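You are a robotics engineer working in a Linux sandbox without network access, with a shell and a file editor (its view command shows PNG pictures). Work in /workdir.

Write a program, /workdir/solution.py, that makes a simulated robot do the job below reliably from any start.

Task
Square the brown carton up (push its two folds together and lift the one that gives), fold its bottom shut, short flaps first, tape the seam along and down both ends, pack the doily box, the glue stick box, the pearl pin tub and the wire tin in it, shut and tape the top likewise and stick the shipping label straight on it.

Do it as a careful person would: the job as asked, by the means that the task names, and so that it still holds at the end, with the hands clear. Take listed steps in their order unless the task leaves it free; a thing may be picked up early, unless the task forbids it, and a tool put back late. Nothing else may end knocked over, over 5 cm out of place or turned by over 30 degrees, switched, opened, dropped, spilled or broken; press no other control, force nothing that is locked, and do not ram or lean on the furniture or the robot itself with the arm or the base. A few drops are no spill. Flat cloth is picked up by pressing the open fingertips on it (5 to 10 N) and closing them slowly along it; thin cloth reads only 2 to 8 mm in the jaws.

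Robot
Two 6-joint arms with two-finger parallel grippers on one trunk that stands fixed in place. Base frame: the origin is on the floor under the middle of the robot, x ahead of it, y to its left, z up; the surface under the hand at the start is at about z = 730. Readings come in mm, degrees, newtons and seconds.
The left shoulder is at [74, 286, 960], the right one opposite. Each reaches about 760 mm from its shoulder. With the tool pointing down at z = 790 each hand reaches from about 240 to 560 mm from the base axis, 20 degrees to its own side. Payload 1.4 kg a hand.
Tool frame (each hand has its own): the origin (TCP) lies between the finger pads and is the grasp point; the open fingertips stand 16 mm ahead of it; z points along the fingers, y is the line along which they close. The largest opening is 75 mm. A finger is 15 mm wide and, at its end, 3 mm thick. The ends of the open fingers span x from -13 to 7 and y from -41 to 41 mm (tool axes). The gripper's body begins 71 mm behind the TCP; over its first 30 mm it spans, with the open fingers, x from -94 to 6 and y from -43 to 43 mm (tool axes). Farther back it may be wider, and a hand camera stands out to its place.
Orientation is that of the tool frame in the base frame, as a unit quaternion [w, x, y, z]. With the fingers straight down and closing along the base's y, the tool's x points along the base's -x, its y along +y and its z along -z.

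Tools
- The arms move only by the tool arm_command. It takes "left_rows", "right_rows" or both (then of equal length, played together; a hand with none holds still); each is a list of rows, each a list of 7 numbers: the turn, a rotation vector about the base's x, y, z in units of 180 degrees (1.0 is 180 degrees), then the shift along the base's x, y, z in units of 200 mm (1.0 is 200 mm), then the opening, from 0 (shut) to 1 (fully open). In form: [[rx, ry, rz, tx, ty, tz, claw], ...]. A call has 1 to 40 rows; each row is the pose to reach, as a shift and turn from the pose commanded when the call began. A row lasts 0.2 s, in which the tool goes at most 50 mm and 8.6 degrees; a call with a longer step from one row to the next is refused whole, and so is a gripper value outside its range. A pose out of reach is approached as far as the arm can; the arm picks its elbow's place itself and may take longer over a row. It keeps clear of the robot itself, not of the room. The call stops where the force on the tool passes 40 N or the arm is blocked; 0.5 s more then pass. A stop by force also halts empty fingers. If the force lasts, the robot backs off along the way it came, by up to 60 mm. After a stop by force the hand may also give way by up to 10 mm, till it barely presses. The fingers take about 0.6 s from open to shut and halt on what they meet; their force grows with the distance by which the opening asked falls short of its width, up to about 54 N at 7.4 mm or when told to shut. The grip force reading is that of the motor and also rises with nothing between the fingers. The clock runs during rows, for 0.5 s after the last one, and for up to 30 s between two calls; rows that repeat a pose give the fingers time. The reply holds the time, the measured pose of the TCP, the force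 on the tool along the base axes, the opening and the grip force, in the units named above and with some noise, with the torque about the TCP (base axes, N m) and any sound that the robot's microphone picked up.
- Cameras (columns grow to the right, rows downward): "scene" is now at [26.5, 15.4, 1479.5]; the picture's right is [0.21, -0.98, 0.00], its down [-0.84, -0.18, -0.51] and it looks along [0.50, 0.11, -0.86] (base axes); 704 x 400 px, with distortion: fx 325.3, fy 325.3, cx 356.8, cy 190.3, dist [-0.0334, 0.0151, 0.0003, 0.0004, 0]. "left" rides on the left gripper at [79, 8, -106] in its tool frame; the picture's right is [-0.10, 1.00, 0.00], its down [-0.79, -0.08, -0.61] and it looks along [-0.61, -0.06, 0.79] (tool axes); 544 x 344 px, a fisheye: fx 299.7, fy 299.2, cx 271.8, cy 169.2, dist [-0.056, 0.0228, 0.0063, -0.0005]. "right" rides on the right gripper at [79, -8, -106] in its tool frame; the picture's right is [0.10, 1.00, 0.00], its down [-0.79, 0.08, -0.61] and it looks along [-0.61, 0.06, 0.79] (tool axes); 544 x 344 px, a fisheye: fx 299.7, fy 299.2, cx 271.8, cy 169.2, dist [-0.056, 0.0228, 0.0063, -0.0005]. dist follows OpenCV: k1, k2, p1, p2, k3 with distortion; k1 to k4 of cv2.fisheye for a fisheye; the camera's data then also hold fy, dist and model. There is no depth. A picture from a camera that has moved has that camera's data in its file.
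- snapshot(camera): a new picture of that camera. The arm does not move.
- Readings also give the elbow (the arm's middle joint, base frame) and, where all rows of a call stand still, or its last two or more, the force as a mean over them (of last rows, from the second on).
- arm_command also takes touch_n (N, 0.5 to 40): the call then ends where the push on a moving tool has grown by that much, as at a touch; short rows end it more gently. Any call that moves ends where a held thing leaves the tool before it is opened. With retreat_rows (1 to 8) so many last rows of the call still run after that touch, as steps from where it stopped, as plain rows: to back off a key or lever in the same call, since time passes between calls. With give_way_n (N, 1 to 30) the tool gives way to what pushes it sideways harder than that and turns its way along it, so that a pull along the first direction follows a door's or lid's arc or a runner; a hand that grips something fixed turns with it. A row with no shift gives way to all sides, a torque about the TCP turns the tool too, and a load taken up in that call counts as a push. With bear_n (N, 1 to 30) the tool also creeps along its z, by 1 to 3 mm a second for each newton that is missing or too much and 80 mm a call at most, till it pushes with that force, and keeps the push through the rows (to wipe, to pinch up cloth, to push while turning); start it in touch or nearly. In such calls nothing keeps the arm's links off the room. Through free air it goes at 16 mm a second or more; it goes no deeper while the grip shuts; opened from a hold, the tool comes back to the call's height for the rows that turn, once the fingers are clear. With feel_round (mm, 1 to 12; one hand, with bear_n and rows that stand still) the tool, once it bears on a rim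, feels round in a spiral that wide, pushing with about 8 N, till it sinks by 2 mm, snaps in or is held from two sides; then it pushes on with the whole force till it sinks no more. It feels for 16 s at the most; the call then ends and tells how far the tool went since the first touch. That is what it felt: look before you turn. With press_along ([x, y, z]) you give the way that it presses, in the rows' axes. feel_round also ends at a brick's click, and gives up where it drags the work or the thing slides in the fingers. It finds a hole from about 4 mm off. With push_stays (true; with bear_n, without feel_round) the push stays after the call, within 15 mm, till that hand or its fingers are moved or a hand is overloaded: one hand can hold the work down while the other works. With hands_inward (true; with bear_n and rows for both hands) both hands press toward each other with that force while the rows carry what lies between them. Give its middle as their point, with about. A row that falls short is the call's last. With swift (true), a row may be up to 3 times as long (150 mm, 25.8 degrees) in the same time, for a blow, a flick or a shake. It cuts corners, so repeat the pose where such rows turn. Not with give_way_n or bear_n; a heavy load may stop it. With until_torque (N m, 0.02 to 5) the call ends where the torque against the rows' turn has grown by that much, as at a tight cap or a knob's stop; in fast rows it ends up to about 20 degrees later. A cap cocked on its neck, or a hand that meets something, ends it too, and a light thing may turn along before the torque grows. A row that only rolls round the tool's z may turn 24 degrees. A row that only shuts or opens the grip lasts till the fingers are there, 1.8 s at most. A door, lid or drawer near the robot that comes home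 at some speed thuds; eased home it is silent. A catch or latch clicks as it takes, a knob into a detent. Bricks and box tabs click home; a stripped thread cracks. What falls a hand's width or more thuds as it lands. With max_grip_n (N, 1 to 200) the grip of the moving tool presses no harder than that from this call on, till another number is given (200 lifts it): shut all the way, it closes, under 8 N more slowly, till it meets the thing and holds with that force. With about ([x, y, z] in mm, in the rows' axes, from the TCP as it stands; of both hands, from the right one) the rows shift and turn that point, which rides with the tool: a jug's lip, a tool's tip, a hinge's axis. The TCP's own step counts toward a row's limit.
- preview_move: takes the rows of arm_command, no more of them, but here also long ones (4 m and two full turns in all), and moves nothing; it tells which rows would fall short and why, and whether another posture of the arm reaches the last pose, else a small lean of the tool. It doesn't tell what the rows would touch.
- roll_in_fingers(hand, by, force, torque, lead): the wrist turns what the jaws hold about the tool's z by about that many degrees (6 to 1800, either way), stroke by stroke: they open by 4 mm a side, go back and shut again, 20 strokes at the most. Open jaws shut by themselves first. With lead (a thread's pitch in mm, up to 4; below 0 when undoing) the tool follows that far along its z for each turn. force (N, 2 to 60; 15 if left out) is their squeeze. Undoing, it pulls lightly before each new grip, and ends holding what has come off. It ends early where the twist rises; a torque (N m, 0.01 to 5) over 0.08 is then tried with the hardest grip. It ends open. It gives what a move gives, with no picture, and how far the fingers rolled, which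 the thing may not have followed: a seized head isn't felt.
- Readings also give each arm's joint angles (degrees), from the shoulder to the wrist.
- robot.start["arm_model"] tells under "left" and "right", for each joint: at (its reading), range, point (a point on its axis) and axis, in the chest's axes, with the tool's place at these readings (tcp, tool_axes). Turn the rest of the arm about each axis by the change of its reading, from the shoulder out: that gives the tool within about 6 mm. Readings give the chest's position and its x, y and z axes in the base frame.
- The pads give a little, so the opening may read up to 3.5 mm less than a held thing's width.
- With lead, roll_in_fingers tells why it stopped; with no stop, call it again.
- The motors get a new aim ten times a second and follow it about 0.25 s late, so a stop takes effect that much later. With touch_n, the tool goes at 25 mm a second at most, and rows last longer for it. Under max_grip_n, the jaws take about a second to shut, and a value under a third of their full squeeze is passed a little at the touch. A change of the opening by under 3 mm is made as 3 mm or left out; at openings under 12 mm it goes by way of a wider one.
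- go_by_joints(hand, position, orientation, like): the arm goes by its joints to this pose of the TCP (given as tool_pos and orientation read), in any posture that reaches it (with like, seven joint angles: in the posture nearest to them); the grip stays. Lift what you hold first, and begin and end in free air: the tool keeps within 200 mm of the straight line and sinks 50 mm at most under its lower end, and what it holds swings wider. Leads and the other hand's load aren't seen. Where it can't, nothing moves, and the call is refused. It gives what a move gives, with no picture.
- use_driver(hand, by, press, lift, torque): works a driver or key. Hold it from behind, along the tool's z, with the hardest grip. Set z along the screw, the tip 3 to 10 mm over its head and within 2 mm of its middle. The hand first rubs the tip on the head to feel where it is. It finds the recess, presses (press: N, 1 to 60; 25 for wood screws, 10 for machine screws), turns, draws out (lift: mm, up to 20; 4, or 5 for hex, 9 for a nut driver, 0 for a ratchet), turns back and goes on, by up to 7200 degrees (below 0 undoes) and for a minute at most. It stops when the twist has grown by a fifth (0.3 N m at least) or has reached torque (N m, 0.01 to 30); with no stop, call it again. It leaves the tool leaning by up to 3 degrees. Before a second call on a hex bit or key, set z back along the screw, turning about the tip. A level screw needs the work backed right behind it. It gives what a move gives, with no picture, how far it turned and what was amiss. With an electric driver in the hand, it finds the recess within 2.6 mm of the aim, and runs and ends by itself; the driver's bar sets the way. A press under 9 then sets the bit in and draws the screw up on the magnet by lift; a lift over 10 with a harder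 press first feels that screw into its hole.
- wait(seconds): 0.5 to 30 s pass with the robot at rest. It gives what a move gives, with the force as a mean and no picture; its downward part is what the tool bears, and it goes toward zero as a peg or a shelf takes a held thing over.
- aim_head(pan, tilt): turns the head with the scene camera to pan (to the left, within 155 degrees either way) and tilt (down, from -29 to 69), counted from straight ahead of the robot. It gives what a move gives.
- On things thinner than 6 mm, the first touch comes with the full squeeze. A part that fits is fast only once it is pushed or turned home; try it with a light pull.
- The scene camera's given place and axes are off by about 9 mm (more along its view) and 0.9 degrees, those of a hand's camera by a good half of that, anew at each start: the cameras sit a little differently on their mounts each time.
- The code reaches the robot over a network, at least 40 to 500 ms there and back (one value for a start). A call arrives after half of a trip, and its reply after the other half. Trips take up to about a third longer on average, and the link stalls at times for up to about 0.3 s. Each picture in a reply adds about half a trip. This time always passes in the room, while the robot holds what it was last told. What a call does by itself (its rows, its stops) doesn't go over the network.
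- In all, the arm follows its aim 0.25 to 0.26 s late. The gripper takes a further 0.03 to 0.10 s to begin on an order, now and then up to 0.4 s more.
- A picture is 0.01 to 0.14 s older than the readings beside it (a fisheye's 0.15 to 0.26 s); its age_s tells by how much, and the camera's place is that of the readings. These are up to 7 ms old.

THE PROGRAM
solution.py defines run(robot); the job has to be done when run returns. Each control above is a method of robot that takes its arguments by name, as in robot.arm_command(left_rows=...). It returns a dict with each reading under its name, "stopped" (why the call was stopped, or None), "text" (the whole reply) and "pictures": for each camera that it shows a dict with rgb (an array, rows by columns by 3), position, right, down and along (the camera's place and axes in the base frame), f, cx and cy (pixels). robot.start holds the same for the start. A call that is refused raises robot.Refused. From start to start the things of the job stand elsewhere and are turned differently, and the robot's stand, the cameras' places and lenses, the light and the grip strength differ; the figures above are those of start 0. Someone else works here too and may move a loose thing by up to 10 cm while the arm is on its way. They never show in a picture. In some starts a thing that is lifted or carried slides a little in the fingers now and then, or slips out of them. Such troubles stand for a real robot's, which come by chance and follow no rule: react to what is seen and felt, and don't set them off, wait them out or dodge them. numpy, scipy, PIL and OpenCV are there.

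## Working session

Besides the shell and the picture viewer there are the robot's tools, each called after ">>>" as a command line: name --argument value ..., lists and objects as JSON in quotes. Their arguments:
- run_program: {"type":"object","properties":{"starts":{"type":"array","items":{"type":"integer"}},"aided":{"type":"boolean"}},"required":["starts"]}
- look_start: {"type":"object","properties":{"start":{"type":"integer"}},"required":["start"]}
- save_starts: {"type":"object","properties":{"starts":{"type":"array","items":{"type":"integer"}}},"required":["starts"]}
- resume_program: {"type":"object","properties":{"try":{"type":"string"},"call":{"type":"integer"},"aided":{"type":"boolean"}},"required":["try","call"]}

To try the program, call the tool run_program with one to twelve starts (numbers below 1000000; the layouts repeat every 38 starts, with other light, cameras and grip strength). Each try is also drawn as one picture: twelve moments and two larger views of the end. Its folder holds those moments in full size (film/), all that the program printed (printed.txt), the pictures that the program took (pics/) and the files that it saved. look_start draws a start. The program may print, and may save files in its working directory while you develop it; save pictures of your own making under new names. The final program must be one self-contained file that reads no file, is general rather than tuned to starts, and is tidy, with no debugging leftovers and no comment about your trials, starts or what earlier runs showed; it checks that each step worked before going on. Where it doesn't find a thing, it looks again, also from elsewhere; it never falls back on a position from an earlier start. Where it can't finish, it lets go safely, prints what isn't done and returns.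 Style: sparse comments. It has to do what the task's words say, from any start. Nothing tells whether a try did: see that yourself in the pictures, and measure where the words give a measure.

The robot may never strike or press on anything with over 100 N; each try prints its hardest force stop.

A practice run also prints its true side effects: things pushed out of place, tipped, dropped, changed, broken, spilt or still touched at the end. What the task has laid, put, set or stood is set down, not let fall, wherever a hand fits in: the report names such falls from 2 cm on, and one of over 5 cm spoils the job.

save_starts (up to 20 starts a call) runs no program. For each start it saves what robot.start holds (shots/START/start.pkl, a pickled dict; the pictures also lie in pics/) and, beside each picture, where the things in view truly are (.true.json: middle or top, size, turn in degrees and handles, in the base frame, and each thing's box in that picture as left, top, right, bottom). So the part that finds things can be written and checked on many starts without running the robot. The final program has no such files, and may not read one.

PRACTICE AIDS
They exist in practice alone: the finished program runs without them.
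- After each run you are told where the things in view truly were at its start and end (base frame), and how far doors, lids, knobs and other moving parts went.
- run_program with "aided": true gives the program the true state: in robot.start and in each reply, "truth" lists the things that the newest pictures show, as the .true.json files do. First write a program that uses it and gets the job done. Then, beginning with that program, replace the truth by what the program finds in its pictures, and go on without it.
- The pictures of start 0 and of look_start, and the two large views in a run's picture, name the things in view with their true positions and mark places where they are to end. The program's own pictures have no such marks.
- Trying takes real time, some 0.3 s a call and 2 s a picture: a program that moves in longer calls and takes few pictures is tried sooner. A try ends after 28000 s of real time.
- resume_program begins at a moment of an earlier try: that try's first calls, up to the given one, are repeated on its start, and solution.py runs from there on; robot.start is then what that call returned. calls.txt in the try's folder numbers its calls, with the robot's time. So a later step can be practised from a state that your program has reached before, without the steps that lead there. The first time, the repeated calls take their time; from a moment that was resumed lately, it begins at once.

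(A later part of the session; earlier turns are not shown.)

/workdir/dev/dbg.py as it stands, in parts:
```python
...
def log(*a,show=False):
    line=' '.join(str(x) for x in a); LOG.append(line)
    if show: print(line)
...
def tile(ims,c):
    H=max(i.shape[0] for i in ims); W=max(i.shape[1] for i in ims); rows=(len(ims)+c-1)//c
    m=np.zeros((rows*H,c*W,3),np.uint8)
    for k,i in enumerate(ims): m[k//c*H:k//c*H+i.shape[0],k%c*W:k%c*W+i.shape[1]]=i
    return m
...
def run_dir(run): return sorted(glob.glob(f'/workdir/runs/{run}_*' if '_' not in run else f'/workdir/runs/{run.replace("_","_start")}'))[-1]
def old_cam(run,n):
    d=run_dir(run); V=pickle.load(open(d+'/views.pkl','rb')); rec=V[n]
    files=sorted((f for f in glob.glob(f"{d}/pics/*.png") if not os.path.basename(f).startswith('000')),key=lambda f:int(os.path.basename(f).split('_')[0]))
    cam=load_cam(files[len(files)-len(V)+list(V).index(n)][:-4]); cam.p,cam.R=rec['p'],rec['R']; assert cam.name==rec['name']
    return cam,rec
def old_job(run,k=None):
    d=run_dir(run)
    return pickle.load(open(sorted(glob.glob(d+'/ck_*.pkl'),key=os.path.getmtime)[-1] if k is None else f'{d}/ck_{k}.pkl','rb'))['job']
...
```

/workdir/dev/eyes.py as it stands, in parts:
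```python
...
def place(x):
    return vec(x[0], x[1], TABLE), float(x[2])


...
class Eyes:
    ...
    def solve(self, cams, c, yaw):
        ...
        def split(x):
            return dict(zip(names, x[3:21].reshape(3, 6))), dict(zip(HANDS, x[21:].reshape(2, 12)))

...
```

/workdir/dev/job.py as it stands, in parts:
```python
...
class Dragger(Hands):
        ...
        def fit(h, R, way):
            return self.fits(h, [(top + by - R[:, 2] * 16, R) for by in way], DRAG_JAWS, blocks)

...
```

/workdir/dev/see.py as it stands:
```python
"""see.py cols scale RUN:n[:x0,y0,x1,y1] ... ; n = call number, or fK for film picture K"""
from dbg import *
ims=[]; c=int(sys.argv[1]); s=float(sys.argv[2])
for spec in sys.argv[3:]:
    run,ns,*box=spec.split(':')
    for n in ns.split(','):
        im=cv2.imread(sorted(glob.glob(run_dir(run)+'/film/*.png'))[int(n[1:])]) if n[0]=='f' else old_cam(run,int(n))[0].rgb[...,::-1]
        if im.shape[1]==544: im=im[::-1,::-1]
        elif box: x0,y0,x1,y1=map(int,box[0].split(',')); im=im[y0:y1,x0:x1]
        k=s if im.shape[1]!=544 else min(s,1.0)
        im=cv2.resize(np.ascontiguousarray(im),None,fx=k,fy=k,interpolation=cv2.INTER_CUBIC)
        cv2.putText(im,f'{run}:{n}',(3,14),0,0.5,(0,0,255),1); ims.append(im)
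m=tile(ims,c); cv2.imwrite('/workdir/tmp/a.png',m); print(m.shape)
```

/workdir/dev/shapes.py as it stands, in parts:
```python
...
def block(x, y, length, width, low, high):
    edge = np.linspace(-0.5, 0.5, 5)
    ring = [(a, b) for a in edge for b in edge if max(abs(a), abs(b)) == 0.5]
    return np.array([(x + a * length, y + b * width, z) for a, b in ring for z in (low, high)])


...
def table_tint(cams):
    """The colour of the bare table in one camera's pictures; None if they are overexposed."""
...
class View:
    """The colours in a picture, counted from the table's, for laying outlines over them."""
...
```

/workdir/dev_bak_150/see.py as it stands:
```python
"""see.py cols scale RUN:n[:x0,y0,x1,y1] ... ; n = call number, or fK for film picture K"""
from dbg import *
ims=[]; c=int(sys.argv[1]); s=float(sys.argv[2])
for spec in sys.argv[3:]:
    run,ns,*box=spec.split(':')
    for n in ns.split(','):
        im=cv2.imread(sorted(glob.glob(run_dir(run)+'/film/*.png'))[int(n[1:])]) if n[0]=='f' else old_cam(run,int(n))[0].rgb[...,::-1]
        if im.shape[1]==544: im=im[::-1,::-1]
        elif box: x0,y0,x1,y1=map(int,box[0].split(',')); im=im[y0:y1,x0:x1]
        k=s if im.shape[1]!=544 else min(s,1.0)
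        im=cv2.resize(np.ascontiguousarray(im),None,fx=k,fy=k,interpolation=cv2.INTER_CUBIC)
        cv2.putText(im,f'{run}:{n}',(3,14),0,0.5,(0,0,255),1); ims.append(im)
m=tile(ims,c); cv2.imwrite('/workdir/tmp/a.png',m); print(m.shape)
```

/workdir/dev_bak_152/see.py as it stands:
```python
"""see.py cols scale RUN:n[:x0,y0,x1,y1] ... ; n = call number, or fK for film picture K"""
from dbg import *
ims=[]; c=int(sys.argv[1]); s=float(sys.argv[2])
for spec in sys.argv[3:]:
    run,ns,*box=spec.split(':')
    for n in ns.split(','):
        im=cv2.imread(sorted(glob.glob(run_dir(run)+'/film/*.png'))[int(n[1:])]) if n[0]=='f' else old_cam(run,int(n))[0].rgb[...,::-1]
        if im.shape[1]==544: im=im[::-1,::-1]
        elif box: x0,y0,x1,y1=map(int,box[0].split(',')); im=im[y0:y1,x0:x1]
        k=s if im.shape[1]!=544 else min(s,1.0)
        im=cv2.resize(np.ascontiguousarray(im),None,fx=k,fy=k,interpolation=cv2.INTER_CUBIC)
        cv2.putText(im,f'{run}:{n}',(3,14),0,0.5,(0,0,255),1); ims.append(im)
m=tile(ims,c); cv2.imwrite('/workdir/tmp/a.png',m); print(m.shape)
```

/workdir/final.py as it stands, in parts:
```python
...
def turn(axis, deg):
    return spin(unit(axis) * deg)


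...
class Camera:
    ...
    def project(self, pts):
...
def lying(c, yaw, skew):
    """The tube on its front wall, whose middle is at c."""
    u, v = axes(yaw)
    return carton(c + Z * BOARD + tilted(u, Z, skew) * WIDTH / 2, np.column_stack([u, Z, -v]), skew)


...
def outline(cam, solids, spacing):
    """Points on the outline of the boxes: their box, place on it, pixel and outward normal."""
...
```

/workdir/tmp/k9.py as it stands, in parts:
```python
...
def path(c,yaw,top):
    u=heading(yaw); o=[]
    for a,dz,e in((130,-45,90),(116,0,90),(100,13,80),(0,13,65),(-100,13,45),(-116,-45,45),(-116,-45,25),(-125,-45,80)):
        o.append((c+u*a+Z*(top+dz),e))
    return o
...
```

```bash
cd /workdir/dev; cat pack.py
```

```text
from tape import *

HAND_FOR = {DOILIES: 'left', GLUE: 'left', TUB: 'right', TIN: 'right'}
# In the carton: the middle along and across, the height of the bed, and the hand's pitch and roll.
BED = {GLUE: (-24, 37, FLOOR, -3, 18), DOILIES: (-32, -20, FLOOR, -3, -8),
       TIN: (-66, -16, FLOOR + 32, -4, -3), TUB: (-11, -16, FLOOR + 32, -2, -3)}
OFF_CENTRE = {GLUE: (17, 6, -5), DOILIES: (25,), TUB: (0,), TIN: (0,)}
GRIP_HEIGHT = {GLUE: 23, DOILIES: 30, TUB: 29, TIN: 24}
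UPRIGHT, ANY_PITCH = (-3, 2, 7), (-25, -15, -3, *range(5, 51, 5), 53, 56, 58, 60, 61)


def wide(name):
    return min(75, SIZE[name][1] + 22)


def paper_on(view, c, yaw):
    """The largest pale patch on the shut carton's top: its turn against the carton, and its size in labels."""
    top = np.stack(np.meshgrid(np.arange(-96, 97), np.arange(-68, 69), [LOW + 2]), -1)[:, :, 0]
    px = view.cam.project(c + top @ turn(Z, yaw).T).astype(np.float32)
    pale = cv2.remap(view.cam.warmth, px[..., 0], px[..., 1], cv2.INTER_LINEAR) < 0.6
    rims = cv2.findContours(cv2.morphologyEx(pale.astype(np.uint8), cv2.MORPH_OPEN, np.ones((5, 5))), cv2.RETR_EXTERNAL, cv2.CHAIN_APPROX_NONE)[0]
    if not rims:
        return 0.0, 0.0
    rim = max(rims, key=cv2.contourArea)
    return wrap(cv2.minAreaRect(rim)[2], 90), cv2.contourArea(rim) / (114 * 76)


class Packer(Dragger):
    held = None  # the item in a hand: its name, and its middle and axes in the tool's frame
    stowed = None  # the item last set down in the carton
    retrievals = ()  # the items tried for after a fall into the carton

    def grasps(self, name, c, yaw, pitches, blocks):
        """The hand's poses for taking an item at this place among these prisms, the best first."""
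        kin = self.rig.kin[HAND_FOR[name]]
        ahead = bearing(c - kin.base)
        found = []
        for way, pitch in product(ahead + np.arange(-90, 91, 15) if name in ROUND else (yaw, yaw + 180), pitches):
            R = down(way, pitch)
            height = max(GRIP_HEIGHT[name], np.interp(pitch, (31, 58, 60, 61), (0, 27, 29.5, 32)))  # the camera clears the table
            offsets = (-2, *range(-7, -26, -3)) if pitch > 15 else OFF_CENTRE[name]
            for off in offsets:
                p = c + heading(way) * off + Z * height
                margin = kin.margin(p, R)
                spare = heading(ahead) * (12 if pitch < 50 else 0)  # a stretched arm isn't where it reads
                if margin > 5 and kin.margin(p + Z * 45 + spare, R) > 2:
                    room = min(clearance(p + Z * up, R, wide(name), blocks) for up in (0, 45))
                    if room > 3:
                        short = offsets[0] - off  # a round thing that is pinched before its middle springs away
                        found.append((min(margin, 18) + 2 * min(room, 14) - abs(pitch + 3) / 2 - abs(wrap(way - ahead)) / 30
                                      - (2.5 if pitch > 15 else 1) * short - 2.5 * (name in ROUND) * max(0, short - 5)
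                                      - np.interp(pitch, (58, 60, 61), (0, 8, 16)), p - Z * np.interp(pitch, (56, 61), (0, 5)), R))
                        break
        return [g[1:] for g in sorted(found, key=lambda g: -g[0])]

    def take(self, name, p, R):
        rig, h = self.rig, HAND_FOR[name]
        c, yaw = self.eyes.places[name]
        high = max(170, self.eyes.blocks(POSTER)[:, 6].max() + 20)
        low, trust = (np.interp(-R[2, 2], (0.6, 0.9), ends) for ends in ((36, 45), (0.3, 0.75)))
        rig.follow({h: [(*rig.eased(h, above(p, high), R), 75), rig.eased(h, above(p, 90), R, 6), (p + Z * low, R)]}, step=40, spin=8)
        seen, turned = self.eyes.confirm(h, name, trust)
        T = turn(Z, 0 if name in ROUND else turned - yaw)
        self.pick(name, seen, seen + T @ (p - c), T @ R, 7)

    def pick(self, name, seen, p, R, slack):
        """From just above this pose, closes the hand on an item and lifts it."""
        rig, h = self.rig, HAND_FOR[name]
        aim = p + rig.lag(h) * [1, 1, 0]
        force = 12 if R[2, 2] < -0.66 else 32  # a stretched arm feigns touches
        if not rig.feel(h, [(aim + Z * 35, R, wide(name)), (aim, R, wide(name))], force, 7):
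            rig.settle(h, p, step=4, touch_n=force)
        if rig.pose(h)[0][2] > p[2] + slack:
            raise Upset(f'the hand met something over the {name}')
        rig.grip(h, 0, 7)
        rig.grip(h, 0, 18)
        if name not in ROUND and abs(rig.opening(h) - SIZE[name][2]) < 5 and seen[2] == TABLE:
            self.topple(name)
            raise Upset(f'the {name} stood on its side')
        if not -8 < rig.opening(h) - SIZE[name][1] < 4:
            raise Upset(f"the {name} isn't in the fingers")
        p, R = rig.pose(h)
        self.eyes.places[name] = seen, bearing(R[:, 1]) - 90
        self.held = name, R.T @ (seen + Z * SIZE[name][2] / 2 - p) * [1, 0, 1], R.T @ turn(Z, self.eyes.places[name][1])
        rig.move(h, p + Z * 25, R, step=12, carrying=True)

    def topple(self, name):
        """Pushes a box that stands on its side between the fingers over, to where there is more room."""
        rig, h = self.rig, HAND_FOR[name]
        p, R = rig.aim[h]
        p = p * [1, 1, 0] + Z * (TABLE + SIZE[name][1] - 12 - 16 * R[2, 2])
        blocks, inside = self.eyes.blocks(name), room_in(self.eyes.extent)
        way = max((R[:, 1] * 60, R[:, 1] * -60),
                  key=lambda way: min(clearance(p + way, R, 75, blocks), inside[cells(p + way)] - 30, rig.kin[h].margin(p + way, R)))
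        rig.grip(h, 75)
        rig.follow({h: [(p, R), (p + way, R)]}, step=8)

    def holding(self, c, yaw):
        """The hand's pose with the held item standing at this place."""
        name, middle, frame_in_hand = self.held
        R = turn(Z, yaw) @ frame_in_hand.T
        return c + Z * SIZE[name][2] / 2 - R @ middle, R

    def headroom(self, goal):
        """The least height at which the held item gets to a pose of the hand, or None."""
        name, middle, frame_in_hand = self.held
        h = HAND_FOR[name]
        blocks = self.eyes.blocks(name)
        base = block(0, 0, *SIZE[name][:2], *[-SIZE[name][2] / 2] * 2) @ frame_in_hand.T + middle
        start = self.rig.aim[h][0] - Z * 25, self.rig.aim[h][1]
        for up in (25, 50, 75, 95):
            way = [(p + Z * up, R) for p, R in (blend(start, goal, t) for t in np.linspace(0, 1, 9))]
            if all(self.rig.kin[h].margin(p, R) > 1 and clearance(p, R, SIZE[name][1], blocks) > 3
                   and gaps(p + base @ R.T, blocks).min() > 6 for p, R in way[1:]):
                return up
        return None

    def spot(self, room, later):
        """A place (c, yaw, height on the way) for the held item, where it can best be taken from among the later prisms."""
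        name = self.held[0]
        kin, blocks = self.rig.kin[HAND_FOR[name]], self.eyes.blocks(name)
        here, spots = self.eyes.places[name][0], []
        for c in GRID[::4, ::4][room[::4, ::4] > SIZE[name][1] / 2 + 10]:
            reach = np.linalg.norm((c - kin.base)[:2])
            for aside in (0, -30, 30, -60, 60) if 230 < reach < 660 else ():
                yaw = bearing(c - kin.base) + aside
                free = room[cells(footprint(prisms(name, c, yaw), 30))].min()
                if free > 8:
                    spots.append((np.linalg.norm(c - here) / 5 + 2 * max(0, reach - 500) + 2 * max(0, 290 - c[0])
                                  + 2 * max(0, 32 - free) + abs(aside) / 4, c, yaw))
        usable = []
        for _, c, yaw in sorted(spots, key=lambda s: s[0])[:800]:
            p, R = self.holding(c, yaw)
            if kin.margin(p, R) > 6 and clearance(p + Z * 10, R, wide(name), blocks) > 5 and (up := self.headroom((p, R))):
                usable.append((c, yaw, up))
                if self.grasps(name, c, yaw, UPRIGHT, later):
                    return usable[-1]
                if len(usable) > 40:
                    break
        return usable[0] if usable else None

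    def set_down(self, c, yaw, up):
        rig, name = self.rig, self.held[0]
        h = HAND_FOR[name]
        p, R = self.holding(c, yaw)
        rig.follow({h: [(rig.aim[h][0] + Z * (up - 25), rig.aim[h][1]), (p + Z * up, R), (p + Z * 22, R)]}, step=25, carrying=True)
        rig.feel(h, [(p - Z * 3, R)], 6, 9, 4)
        rig.grip(h, wide(name))
        self.held = None
        self.eyes.places[name] = c, yaw
        rig.rise(h, 120)

    def relocate(self, name, avoid, later):
        """Moves an item to bare table outside the prisms to avoid; returns whether it could."""
        eyes = self.eyes
        eyes.survey([name])
        c, yaw = eyes.places[name]
        own = gaps(GRID, prisms(name, c, yaw)) < 32
        room = room_in((eyes.bare | own & eyes.extent) & (gaps(GRID, np.vstack([avoid, eyes.blocks(name)])) > 10))
        ways = self.grasps(name, c, yaw, ANY_PITCH, eyes.blocks(name))
        if not ways:
            return False
        self.take(name, *ways[0])
        spot = self.spot(room, later)
        self.set_down(*spot or (*eyes.places[name], 25))
        self.home(HAND_FOR[name])
        return spot is not None

    def draw_out(self, name):
        """Draws an item that can't be picked up well to where it can; returns whether it could."""
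        blocks = self.eyes.blocks(name)
        c, yaw = self.eyes.places[name]
        u, v = (axis * np.sign(axis[0]) * (side / 2 - 12) for axis, side in zip(axes(yaw), SIZE[name]))
        for pitches, off in product((UPRIGHT, ANY_PITCH[::2]), (0 * Z, u, -u, u + v)):
            if plan := self.drag_plan(name, c + off + Z * SIZE[name][2],
                                      lambda *at: self.grasps(name, *at, pitches, blocks), blocks):
                self.drag(name, *plan)
                self.home()
                return True
        return False

    def stow(self, c, yaw, check):
        """Lowers the held item into the open carton."""
        rig = self.rig
        name, middle, frame_in_hand = self.held
        h = HAND_FOR[name]
        u, v = axes(yaw)
        along, across, bed, pitch, roll = BED[name]
        R = turn(u, roll) @ down(yaw, pitch)
        along += OFF_CENTRE[name][0] - np.clip(-np.dot(frame_in_hand[:, 0], middle), min(OFF_CENTRE[name]), OFF_CENTRE[name][0])
        low = np.abs((R @ frame_in_hand)[2]) @ vec(*SIZE[name]) / 2
        p = c + u * along + v * across + Z * (bed + low) - R @ middle

        def over(height):
            aside = v * across * np.interp(height, (0, 20, 130), (0, -0.1, -0.9))
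            aside -= u * np.dot(p - c, u) * np.interp(height, (0, 60), (0, 0.12))
            lean = turn(u, roll * np.interp(height, (35, 130), (1, 0)))
            return rig.eased(h, p + Z * height + aside, lean @ down(yaw, pitch * np.interp(height, (45, 100), (1, 0))), 6)

        top = 190 - bed
        rig.follow({h: [rig.eased(h, rig.aim[h][0] * [1, 1, 0] + Z * (p[2] + top + 10), rig.aim[h][1]), over(top)]}, carrying=True)
        check()
        rig.follow({h: [over(height) for height in (150, 130, 100, 70, 45)]}, step=14, carrying=True)
        p = p + rig.lag(h) * [0.7, 0.7, 0]
        rig.feel(h, [over(height) for height in (25, 12, -4)], 8, 16)
        if rig.pose(h)[0][2] > p[2] + 14:
            rig.follow({h: [over(height) for height in (45, 70, 100, 130, top)]}, step=20, carrying=True)
            raise Upset(f'the {name} caught on something in the carton')
        rig.grip(h, SIZE[name][1] + 8)
        self.held, self.stowed = None, name
        rig.follow({h: [over(height) for height in (20, 45, 70, 100, 130, top)]}, step=20)

    def look_in(self, h, c, yaw):
        self.rig.move(h, *self.rig.eased(h, c + Z * 215 - heading(yaw) * 40, down(yaw), 6), 75, step=40)
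        return self.eyes.view(h)

    def packed(self, name, c, yaw):
        """Whether the hand's camera shows the item in the carton."""
        view = self.look_in(HAND_FOR[name], c, yaw)
        self.home()
        inside = c + block(0, 0, LENGTH, WIDTH, FLOOR, SHORT_HEIGHT) @ turn(Z, yaw).T
        colour, pts = PARTS[name][0]
        return view.inside(colour, inside)[0] > 0.15 * view.inside(colour, c + pts)[2]

    def retrieve(self, name, c, yaw):
        """Takes up again an item that has fallen into the carton; returns whether it could."""
        rig, h = self.rig, HAND_FOR[name]
        self.retrievals += (name,)
        view, found = self.look_in(h, c, yaw), []
        lens = view.cam.p
        for bed in FLOOR + vec(0, 22, 32)[:1 if name == GLUE else 3]:
            view.cam.p = lens - Z * bed
            found.append((*view.locate(name, lambda at: gaps(at, prisms(FOOT, c, yaw)) < 0), bed))
        worth, x, bed = max(found, key=lambda f: f[0] - f[2] / 400)
        seen, walls, ways = vec(*x[:2], TABLE + bed), prisms(WALLS, c, yaw), []
        for way, pitch, roll, off in product(yaw + np.arange(-30, 211, 15) if name in ROUND else (x[2], x[2] + 180),
                                             range(-24, 25, 8), range(-18, 19, 6), (0,) if name in ROUND else range(-36, 37, 12)):
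            p, R = seen + heading(way) * off + Z * GRIP_HEIGHT[name], down(way, pitch, roll)
            if abs(wrap(way - yaw)) < 90 and min(rig.kin[h].margin(p + Z * up, R) for up in (0, 100)) > 3:
                room = min(clearance(p + Z * up, R, wide(name), walls) for up in (0, 40, 80, 120))
                ways.append((min(room, 8) - (abs(pitch) + abs(roll) + abs(off - OFF_CENTRE[name][0]) / 4) / 8, room, p, R))
        _, room, p, R = max(ways, key=lambda w: w[0], default=(0, -99, 0, 0))
        trace('retrieve', worth, x, bed, room, p, R[:, 2] if ways else 0)
        if worth < 0.4 or room < -3 or self.retrievals.count(name) > 3:
            self.home()
            return False
        rig.follow({h: [(*rig.eased(h, p + Z * 170, R, 4), wide(name)), (p + Z * 100, R), (p + Z * 45, R)]}, step=14)
        self.pick(name, seen, p, R, 16)
        return True


class Labeller(Hands):
    def pinch(self, centre, way, pitch):
        """The left hand's pose, jaws above each other, on the near end of a label that points this way."""
        u, v = axes(way)
        R = down(way + 40, pitch) @ turn(Z, 90)
        return centre - u * 44 - v * 15 - R[:, 2] * 13, R

    def take_label(self):
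        """Returns the hand's pitch, and its pose in the label's frame."""
        rig, eyes = self.rig, self.eyes
        c, yaw = eyes.places[LABEL]
        pitch = max(range(64, 50, -3), key=lambda pitch: min(rig.kin['left'].margin(*self.pinch(c + Z * 75, yaw + 90, pitch)), 8))
        p, R = self.pinch(c + Z * 75, yaw + 90, pitch)
        ahead = heading(yaw + 130)
        rig.follow({'left': [(*rig.eased('left', p - ahead * 70 + Z * 90, R), 50), (p - ahead * 50 + Z * 20, R)]}, step=40, spin=8)
        c, yaw = eyes.confirm('left', LABEL, 0.4)
        p, R = self.pinch(c + Z * 75, yaw + 90, pitch)
        rig.move('left', p - ahead * 25 + Z * 5, R, 26, step=8)
        rig.move('left', p + rig.lag('left'), step=5, touch_n=10)
        rig.grip('left', 0)
        u, T = heading(yaw + 90), turn(Z, yaw + 90)
        p, R = rig.pose('left')
        hold = T.T @ (p - c - Z * 75) * [1, 1, 0] + Z * 13 * math.cos(math.radians(pitch)), T.T @ R
        rig.follow({'left': [(p + Z * up - u * back, R) for up, back in ((8, 20), (28, 60), (110, 70))]}, step=8)
        return hold

    def lay_label(self, c, yaw, hold):
        """Lays the held label on the carton's top, far end first, and pins it with the right hand."""
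        rig = self.rig
        u, v = axes(yaw)
        T = turn(Z, yaw)
        middle = c - v * 22 + Z * (LOW + BOARD / 2)
        p, R = middle + T @ hold[0] + Z * 7 - u * 10 - v * 4, T @ hold[1]
        upright_hand = down(yaw + 90, 12, 12)

        def finger(along, across, up, force=0):
            tip = middle + u * along + v * across + Z * up
            return *self.press('right', tip - upright_hand[:, 2] * 16, upright_hand, -Z * force, tip), 0

        rig.follow({'left': [rig.eased('left', p + Z * 125 + u * 20, R, 6), (p + Z * 80 + u * 20, R)]}, step=25)
        rig.follow({'left': [(p + Z * up + u * ahead, R) for up, ahead in ((60, 14), (40, 8), (20, 2), (2, 0))]}, step=8)
        rig.follow({'right': [finger(60, -20, 110), finger(28, 0, 25)]}, step=40)
        rig.move('right', *finger(28, 0, 4, 5), step=6)
        self.bear('right', 8)
        back = -heading(yaw + 40)
        rig.follow({'left': [(p + Z * 5, R, 12)] * 2})
        rig.follow({'left': [(p + back * away + Z * up, R) for away, up in ((15, 6), (40, 8), (70, 50))]}, step=6)

        def holder(up, force=0):
            R, tip = down(yaw, 32, -40), middle - u * 80 + v * 75 + Z * up
            return *self.press('left', tip - R[:, 2] * 16, R, -Z * force, tip), 0

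        rig.follow({'left': [(p + back * 60 + v * 90 + Z * 90, R), holder(70), holder(15)]})
        rig.move('left', *holder(6, 12), step=6)
        self.bear('left', 12)
        level = np.dot(rig.pose('right')[0] + upright_hand[:, 2] * 16 - middle, Z)
        path = []
        for across in (0, -15, 15, -30, 30):
            for along in (52, -52):
                path += [finger(0, across, level + 8), finger(0, across, level, 5), finger(along, across, level, 5),
                         finger(along, across, level + 8)]
        rig.follow({'right': [finger(28, 0, level + 8), *path, finger(0, 0, 50)]}, step=14)
        rig.follow({'left': [holder(40)]})
```

```bash
cd /workdir/dev; python3 - <<'E'
from dbg import *
for r in ('153_7028','153_7027','153_7026'):
    job=old_job(r,1); print(r,job.rig.lens_error,'\n L',job.rig.kin['left'].error,'\n R',job.rig.kin['right'].error)
V=pickle.load(open(run_dir('153_7028')+'/views.pkl','rb')); print([(n,v['name'][0]) for n,v in V.items() if n<110])
print(V[97]['hands']['right'][0],V[97]['hands']['right'][1][:,2])
E
python3 see.py 4 0.8 153_7028:$(python3 -c "
from dbg import *
V=pickle.load(open(run_dir('153_7028')+'/views.pkl','rb')); print(','.join(str(n) for n,v in V.items() if n<110 and v['name']=='right'))"),66,92
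```

```text
153_7028 {'scene': array([-0.2,  1.1, -7.6, -1. ,  0. , -0.5]), 'left': array([ 1.5,  2.1, -9.7, -0.1,  0.2,  0.1]), 'right': array([ 2.6, -8.8, -2.1,  0.4,  0.1,  0.2])} 
 L [-1.4 -0.2  0.1  6.8 -2.1  0.1 23.  -1.2 -0.7 -0.7 -0.4 -0.7] 
 R [ 0.9  0.6  0.5 -7.  -6.7  3.  -2.9  7.9 -5.7  0.2  0.1 -0.1]
153_7027 {'scene': array([ 5.9, -0.8, 18. , -0.2,  0.1, -0.3]), 'left': array([ -5. ,   2.2, -12.7,  -0.3,  -0.4,  -0.1]), 'right': array([ 2.3, -1.2, -0.2, -0.3,  0.2, -0.2])} 
 L [-0.7  0.2 -0.4  2.5 -0.8 -1.1  6.6  1.9  0.5 -0.5 -0.5 -0.1] 
 R [ 0.1  0.   0.3  0.4 -0.5 -4.2  5.7  4.4  3.9 -0.2 -0.7  0.1]
153_7026 {'scene': array([ 3. ,  3.6, -3.3,  0.8,  0.2,  0.1]), 'left': array([ 5.1, -2.8, -7.8, -0. ,  0.3, -0. ]), 'right': array([-4.7, -4.7,  1.8, -0.6, -0.1,  0.1])} 
 L [-0.5  0.2 -0.4  0.7 -0.   0.8  6.3 -1.3  0.6 -0.1 -0.6 -0.1] 
 R [ 0.4 -0.1  0.6 -0.6  2.5  0.5  5.5  3.   3.6 -0.1 -0.5  0.4]
[(5, 's'), (6, 's'), (8, 's'), (10, 's'), (12, 's'), (15, 'l'), (18, 'l'), (21, 'l'), (24, 'l'), (27, 'l'), (30, 'l'), (33, 'l'), (36, 'l'), (41, 'r'), (44, 'r'), (47, 'r'), (50, 'r'), (53, 'r'), (56, 'r'), (59, 'r'), (62, 'r'), (65, 's'), (66, 's'), (67, 's'), (68, 's'), (69, 's'), (72, 'l'), (84, 's'), (92, 's'), (93, 's'), (94, 's'), (97, 'r'), (103, 's'), (104, 's'), (105, 's'), (108, 'r')]
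[ 539.7 -202.   804.9] [ 0.1 -0.  -1. ]
(960, 2252, 3)
```

View /workdir/tmp/a.png

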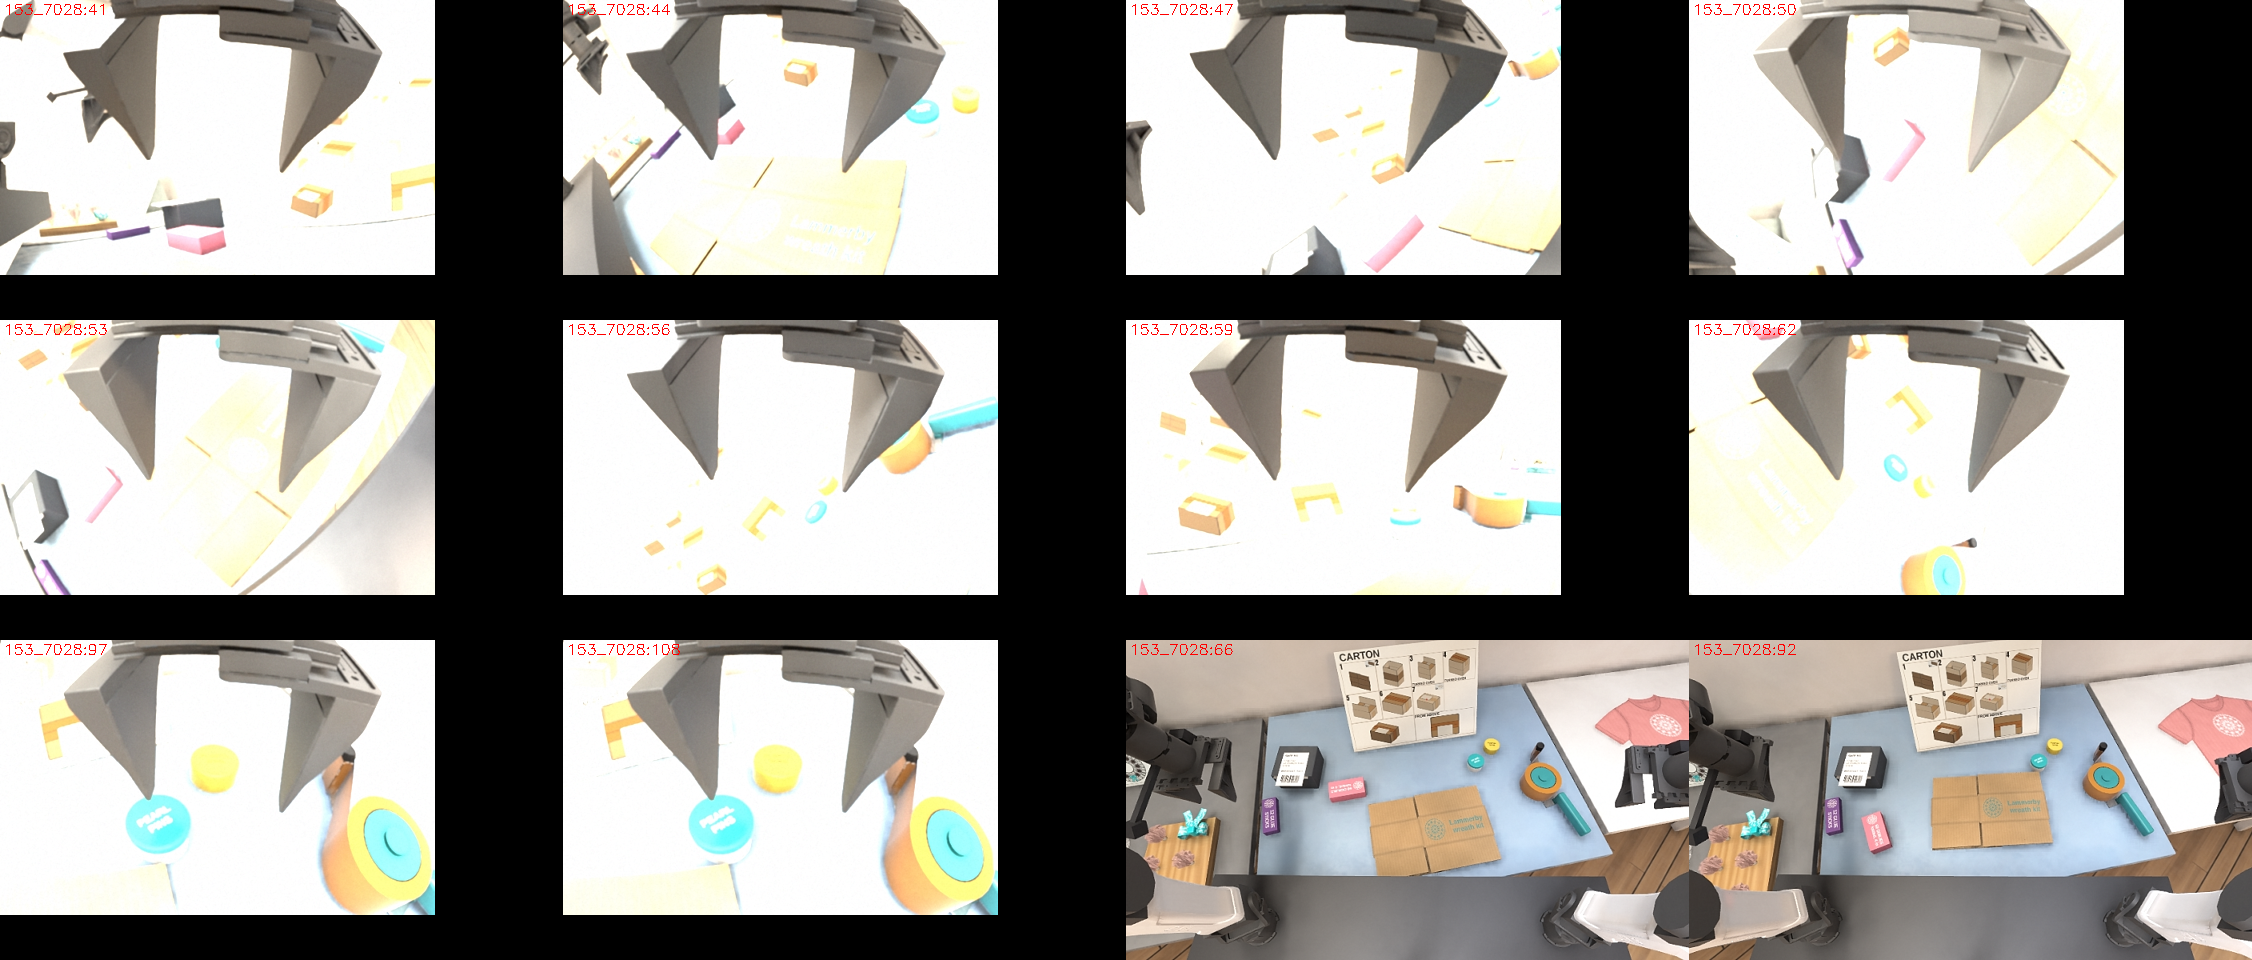

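```bash
cd /workdir/dev; cat vision.py
```

```text
from room import *


def carton(centre, R, skew=90.0, upper=(0, 0, 0, 0), lower=(0, 0, 0, 0)):
    """The panels as (middle, half sides). R: length, width, tube axis; flaps: left, right, near, far."""
    u, v, w = R.T
    side = tilted(u, v, skew)
    out = tilted(u, v, skew - 90)
    walls = ((-u * LENGTH / 2, -out, side, WIDTH, SHORT_HEIGHT), (u * LENGTH / 2, out, side, WIDTH, SHORT_HEIGHT),
             (-side * WIDTH / 2, -v, u, LENGTH, HEIGHT), (side * WIDTH / 2, v, u, LENGTH, HEIGHT))
    panels = []
    for k, (at, normal, along, length, height) in enumerate(walls):
        middle = centre + at + normal * BOARD / 2
        panels.append([middle, along * (length / 2 + 0.7), w * (height / 2 + 2.5), normal * BOARD / 2])
        for end, angles in ((w, upper), (-w, lower)):
            d = tilted(end, -normal, angles[k])
            panels.append([middle + end * height / 2 + d * (FLAP + 2.5) / 2, along * (length / 2 - 2.8),
                           d * (FLAP - 2.5) / 2, tilted(normal, end, angles[k]) * BOARD / 2])
    return np.array(panels)


def lying(c, yaw, skew):
    """The tube on its front wall, whose middle is at c."""
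    u, v = axes(yaw)
    return carton(c + Z * BOARD + tilted(u, Z, skew) * WIDTH / 2, np.column_stack([u, Z, -v]), skew)


def upright(c, yaw, skew, level, flaps):
    """The carton with its upper hinges at this level."""
    lower = [0 if level == TALL else 90] * 4
    return carton(c + Z * (level - HEIGHT / 2), turn(Z, yaw), skew, flaps, lower)


def tipped(c, yaw, skew):
    """The carton on a long wall, with its shut end away from the robot."""
    u, v = axes(yaw)
    return carton(c + Z * (WIDTH / 2 + BOARD), np.column_stack([u, Z, -v]), skew, lower=[90] * 4)


def corners(panels):
    signs = np.array([(1, a, b, c) for a in (-1, 1) for b in (-1, 1) for c in (-1, 1)])
    return (signs @ panels).reshape(-1, 3)


def chroma(rgb):
    level = np.log(np.asarray(rgb, np.float32) + 6)
    return np.stack([level[..., 0] - level[..., 1], level[..., 2] - level[..., 1]], -1)


def hits(solids, origin, rays):
    """Distance along each ray to each box (inf for a miss)."""
    inverse = np.linalg.inv(solids[:, 1:])
    o = np.einsum('kj,kji->ki', origin - solids[:, 0], inverse)
    d = np.einsum('nj,kji->nki', rays, inverse) + 1e-12
    a, b = (-1 - o) / d, (1 - o) / d
    enter, leave = np.minimum(a, b).max(2), np.maximum(a, b).min(2)
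    return np.where((enter < leave) & (enter > 0), enter, np.inf)


def outline(cam, solids, spacing):
    """Points on the outline of the boxes: their box, place on it, pixel and outward normal."""
    index, local, along = [], [], []
    for k, solid in enumerate(solids):
        for axis in range(3):
            count = int(2 * np.linalg.norm(solid[1 + axis]) / spacing)
            for a, b in ((-1, -1), (-1, 1), (1, -1), (1, 1)):
                for t in (np.arange(count) + 0.5) / max(count, 1) * 2 - 1:
                    index.append(k)
                    local.append([1, *np.roll([t, a, b], axis)])
                    along.append(unit(solid[1 + axis]))
    index, local = np.array(index), np.array(local)
    pts = np.einsum('ni,nij->nj', local, solids[index])
    px = cam.project(pts)
    tangent = cam.project(pts + np.array(along)) - px
    normal = tangent[:, ::-1] * [1, -1] / (np.linalg.norm(tangent, axis=1)[:, None] + 1e-9)
    size = vec(*cam.rgb.shape[1::-1])
    seen = ((pts - cam.p) @ cam.R[:, 2] > 30) & (px > 4).all(1) & (px < size - 5).all(1)
    index, local, px, normal = index[seen], local[seen], px[seen], normal[seen]
    if not len(px):
        return index, local, px, normal
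    free = {s: np.all([np.isinf(hits(solids, cam.p, cam.rays(px + normal * s * d))).all(1) for d in (0.05, 3)], 0) for s in (1, -1)}
    keep = free[1] ^ free[-1]
    return index[keep], local[keep], px[keep], (normal * np.where(free[1], 1, -1)[:, None])[keep]


def find_edges(cam, px, normal, reach):
    """How far along each normal the thing's colour gives way to the table's, and whether it does."""
    d = np.arange(-reach - 4, reach + 4.01, 0.5)
    at = (px[:, None] + normal[:, None] * d[:, None]).astype(np.float32)
    f = cv2.remap(cam.warmth, at[..., 0], at[..., 1], cv2.INTER_LINEAR, borderValue=0.5)
    total = np.cumsum(np.clip(f, -0.1, 1.1), 1)
    n = f.shape[1] - 16
    inside, outside = (total[:, 5:5 + n] - total[:, 0:n]) / 5, (total[:, 15:15 + n] - total[:, 10:10 + n]) / 5
    score = np.where((inside > 0.68) & (outside < 0.28), inside - outside + 1 - 0.3 * np.abs(d[8:-8]) / reach, 0)
    best = score.argmax(1)
    rows = np.arange(len(px))
    window = f[rows[:, None], best[:, None] + np.arange(1, 16)]
    hi, lo = inside[rows, best][:, None], outside[rows, best][:, None]
    share = np.clip((window - lo) / np.maximum(hi - lo, 0.1), 0, 1)
    return d[best + 8] + (share.sum(1) - 7.5) * 0.5, score[rows, best] > 0


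def fit(cams, model, x, prior, reaches=(24, 12, 6, 3, 3), spacing=8.0):
    """model(x) gives the boxes and each camera's pose; prior(x) further residuals. Returns x and the share of good edges."""
    x = np.array(x, float)

    def place(x):
        solids, poses = model(x)
        for cam, (p, R) in zip(cams, poses):
            cam.p, cam.R = p, R
        return solids

    for reach in reaches:
        solids, marks, count = place(x), [], 0
        for cam in cams:
            index, local, px, normal = outline(cam, solids, spacing)
            count += len(px)
            if len(px):
                d, ok = find_edges(cam, px, normal, reach)
                marks.append((cam, index[ok], local[ok], (px + normal * d[:, None])[ok], normal[ok]))

        def residual(x):
            solids = place(x)
            return np.concatenate([((cam.project(np.einsum('ni,nij->nj', local, solids[index])) - px) * normal).sum(1)
                                   for cam, index, local, px, normal in marks] + [prior(x)])

        r = residual(x)
        n = len(r) - len(prior(x))
        J = np.column_stack([(residual(x + 0.01 * e) - r) / 0.01 for e in np.eye(len(x))])
        step = np.zeros(len(x))
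        for scale in np.geomspace(reach, max(0.6, reach / 6), 6):
            w = np.ones(len(r))
            w[:n] = 0.25 / (1 + ((r + J @ step)[:n] / scale) ** 2) ** 2
            step = -np.linalg.solve(J.T @ (J * w[:, None]) + 1e-9 * np.eye(len(x)), J.T @ (r * w))
        x += step
    r = residual(x)[:n]
    fit.last = marks, r, np.linalg.inv(J.T @ (J * w[:, None]) + 1e-9 * np.eye(len(x)))
    return x, np.sum(np.abs(r) < 1.5) / max(count, 1)
```

```bash
cd /workdir/dev; cat > ../tmp/cal.py <<'E'
import sys; sys.path.insert(0,'/workdir/dev')
from dbg import *
def cal_inputs(run):
    d=run_dir(run); V=pickle.load(open(d+'/views.pkl','rb')); job=old_job(run,1); rig=job.rig; eyes=job.eyes
    n_solve=int([l for l in open(d+'/log.txt') if ' solve ' in l][-1].split()[0][1:])
    ns=[n for n in V if n<n_solve]; hands=[n for n in ns if V[n]['name']!='scene'][-16:]; heads=[n for n in ns if n<hands[0]][-3:]
    for h in HANDS: rig.kin[h].error=np.zeros(12)
    rig.lens_error={k:np.zeros(6) for k in rig.lens_error}
    cams=[old_cam(run,n)[0] for n in heads+hands]
    for h in HANDS: eyes.tints[h]=table_tint([c for c in cams if c.name==h])
    line=[l for l in open(d+'/log.txt') if 'locate flat carton' in l and int(l.split()[0][1:])<hands[0]][-1]
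    x=np.array(line.split('[')[1].split(']')[0].split(),float)
    for c in cams: View(c,eyes.tints[c.name])
    return job,cams,place(x),V
if __name__=='__main__':
    job,cams,(c,yaw),V=cal_inputs(sys.argv[1]); print(job.eyes.tints)
    x,share=job.eyes.solve(cams,c,yaw); marks,r,_=fit.last; ims=[]
    for cam in cams[3:]:
        im=cv2.cvtColor(np.clip(cam.warmth*200+30,0,255).astype(np.uint8),cv2.COLOR_GRAY2BGR)
        for p in outline(cam,lying(c+vec(*x[:2],0),yaw+x[2],2.1),8)[2]: cv2.circle(im,tuple(p.astype(int)),1,(255,0,0),-1)
        for m in marks:
            if m[0] is cam:
                for p in m[3]: cv2.circle(im,tuple(p.astype(int)),2,(0,0,255),-1)
        ims.append(im)
    cv2.imwrite('/workdir/tmp/a.png',tile(ims,4)); print(share,x)
    for cam in cams[3:]:
        pts=cam.project(c+vec(*x[:2],0)+block(70,0,250,150,3,3)@turn(Z,yaw).T).astype(int); ok=(pts>0).all(1)&(pts<(544,344)).all(1)
        px=cam.rgb[pts[ok,1],pts[ok,0]]; px=px[px[:,0]>200]
        print(cam.name,np.median(px,0) if len(px) else '')
E
python3 ../tmp/cal.py 153_7028
```

```text
{'scene': array([-0.1,  0.1], dtype=float32), 'left': array([-0.1,  0.1], dtype=float32), 'right': None}
0.5340557275541795 [-20.    3.1   0.5  -1.4   1.5  -8.6  -1.   -0.2  -1.    1.5   2.1  -9.7  -0.1   0.2   0.1  -0.8  -4.5  -1.3   0.1  -0.1   0.1  -1.7  -0.2   0.1   6.8  -2.1   0.1  19.9   1.8  -0.7  -0.7  -0.5  -0.5
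  -0.7   0.6   1.5   7.5   1.8   2.1  -3.6  -6.7  -3.3   0.1   0.   -0.2]
left [224. 183. 132.]
left [227.5 188.  139.5]
left [207. 168. 124.]
left [228.5 187.  136. ]
left [233. 192. 143.]
left [242.5 198.5 146. ]
left [202.5 160.  109.5]
left [213. 175. 129.]
right [255. 255. 255.]
right [255. 254. 254.]
right [255.  254.5 254. ]
right [255.  254.5 254.5]
right [255. 255. 253.]
right [255. 255. 255.]
right [254.  253.5 253.5]
right [255. 255. 253.]
```

View /workdir/tmp/a.png

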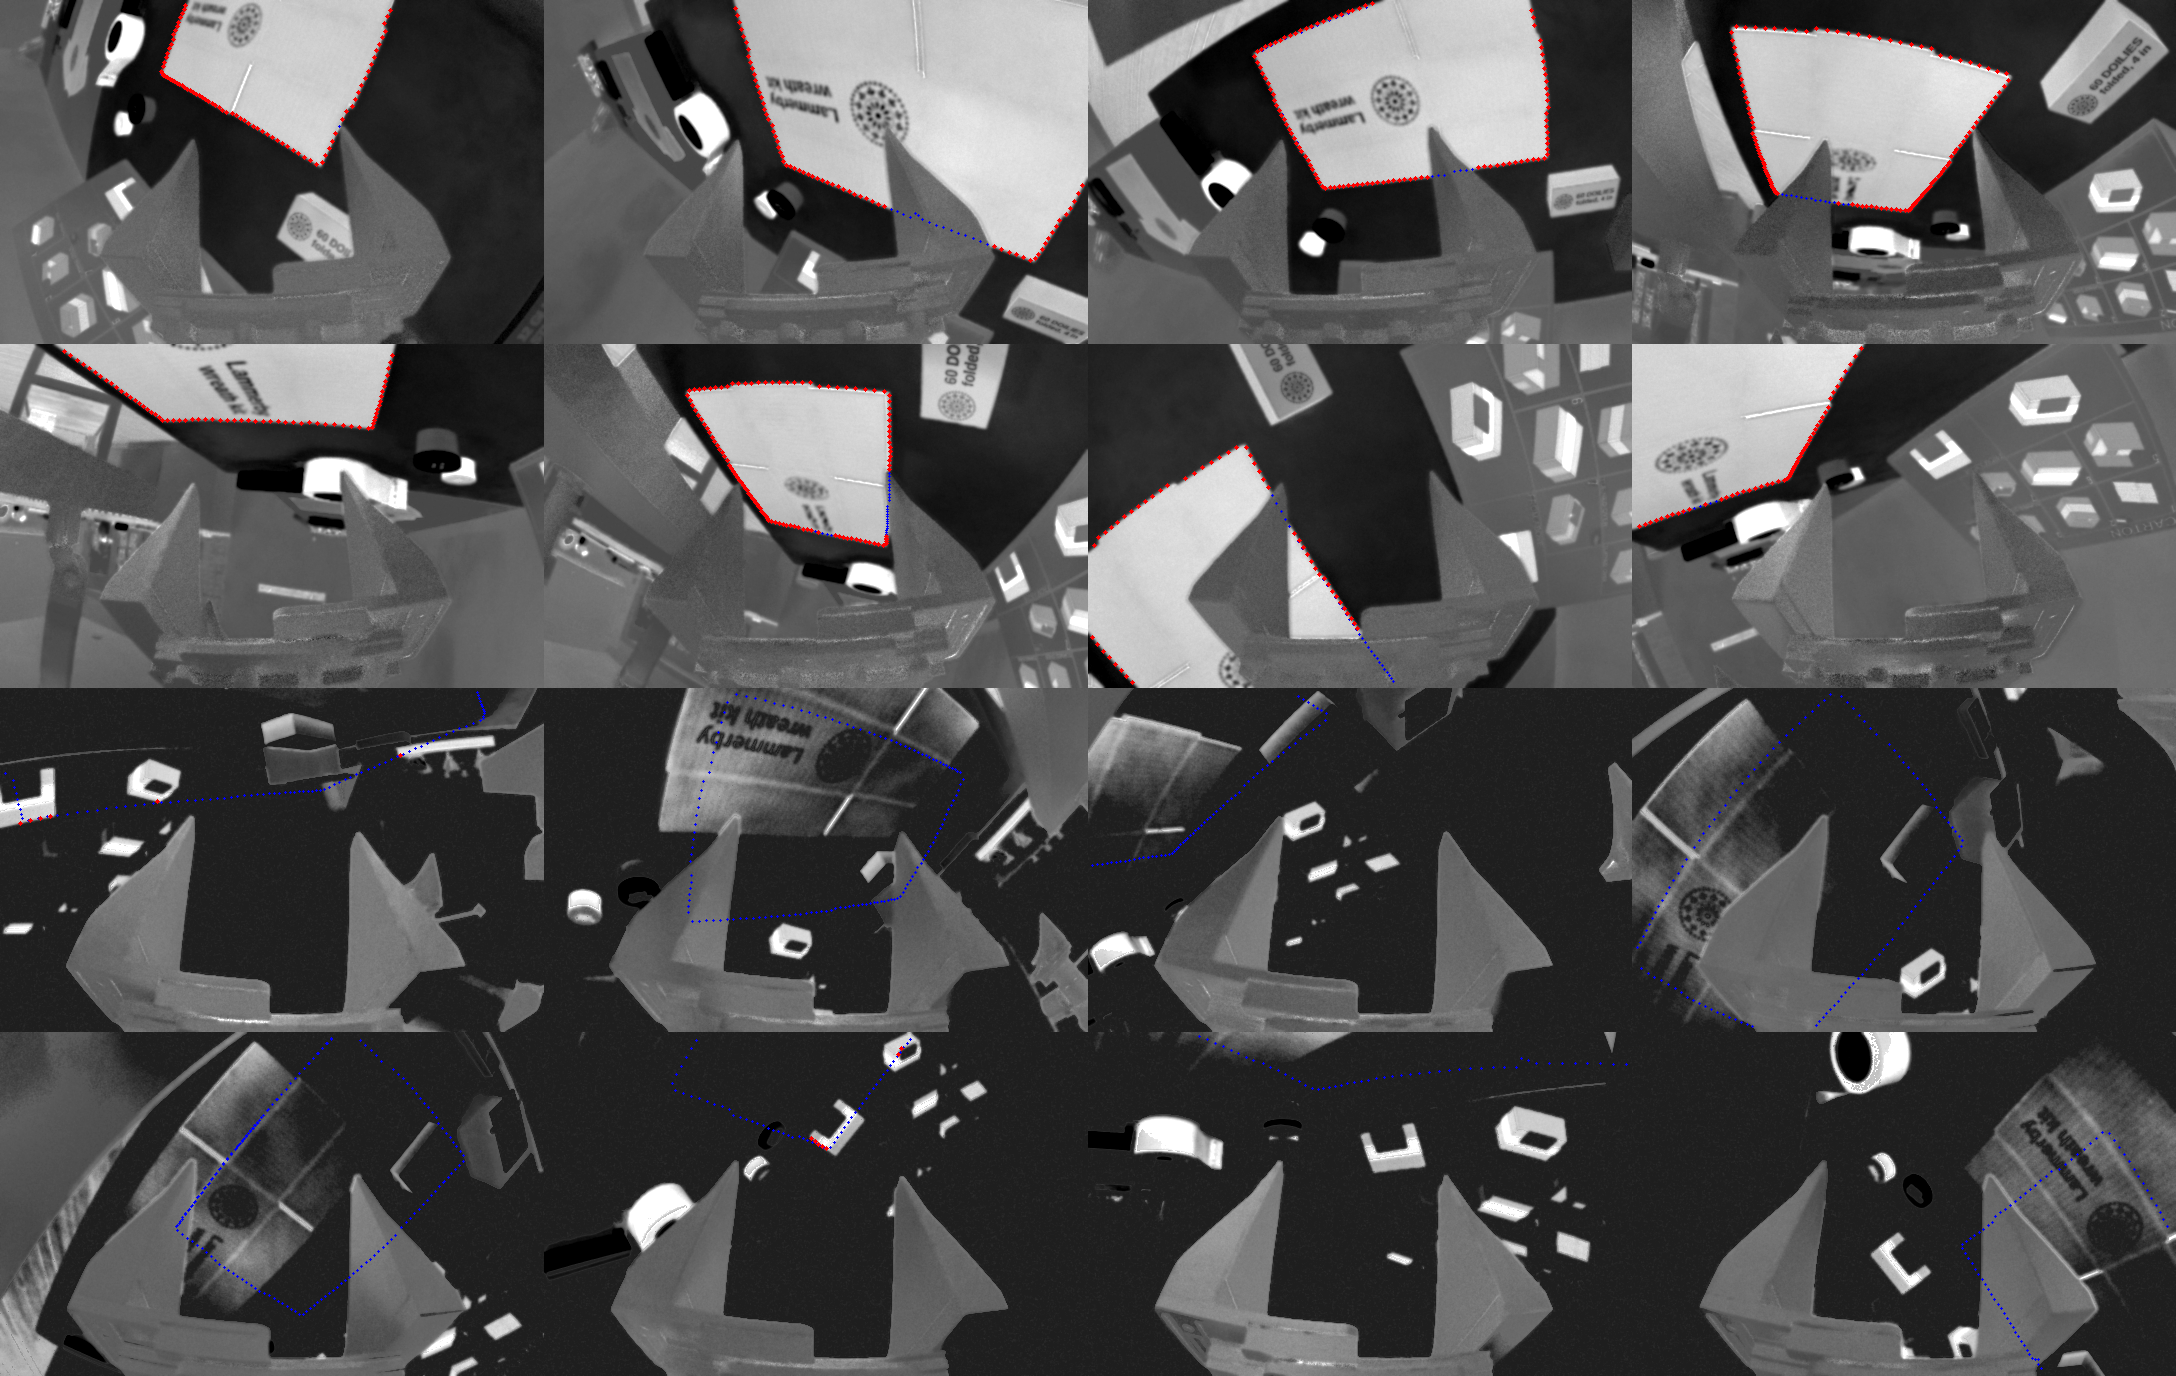

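```bash
cd /workdir/dev; cp -r /workdir/dev /workdir/dev_bak_153; python3 - <<'E'
from dbg import *
for d in sorted(glob.glob('/workdir/runs/1[2345]?_start*')):
    if os.path.exists(d+'/ck_1.pkl') and os.path.exists(d+'/ck_0.pkl') and os.path.exists(d+'/views.pkl'):
        try: t=pickle.load(open(d+'/ck_1.pkl','rb'))['job'].eyes.tints
        except Exception as e: continue
        bad=[k for k,v in t.items() if v is None]
        if bad: print(os.path.basename(d),bad,[l.split()[2] for l in open(d+'/log.txt') if ' solve ' in l])
E
ls -d /workdir/runs/1[2345]?_start* | wc -l; grep -h " solve " /workdir/runs/1[345]?_start*/log.txt | awk '{print $3}' | sort -n | head -12 | tr '\n' ' '
```

```text
138_start1036 ['scene'] ['0.88']
138_start2065 ['scene'] ['0.89']
139_start1036 ['scene'] ['0.88']
139_start2065 ['scene'] ['0.89']
140_start4058 ['right'] ['0.83']
140_start4062 ['scene'] ['0.89']
153_start7028 ['right'] ['0.58']
151
0.58 0.78 0.79 0.79 0.80 0.81 0.82 0.82 0.83 0.84 0.84 0.85 
```

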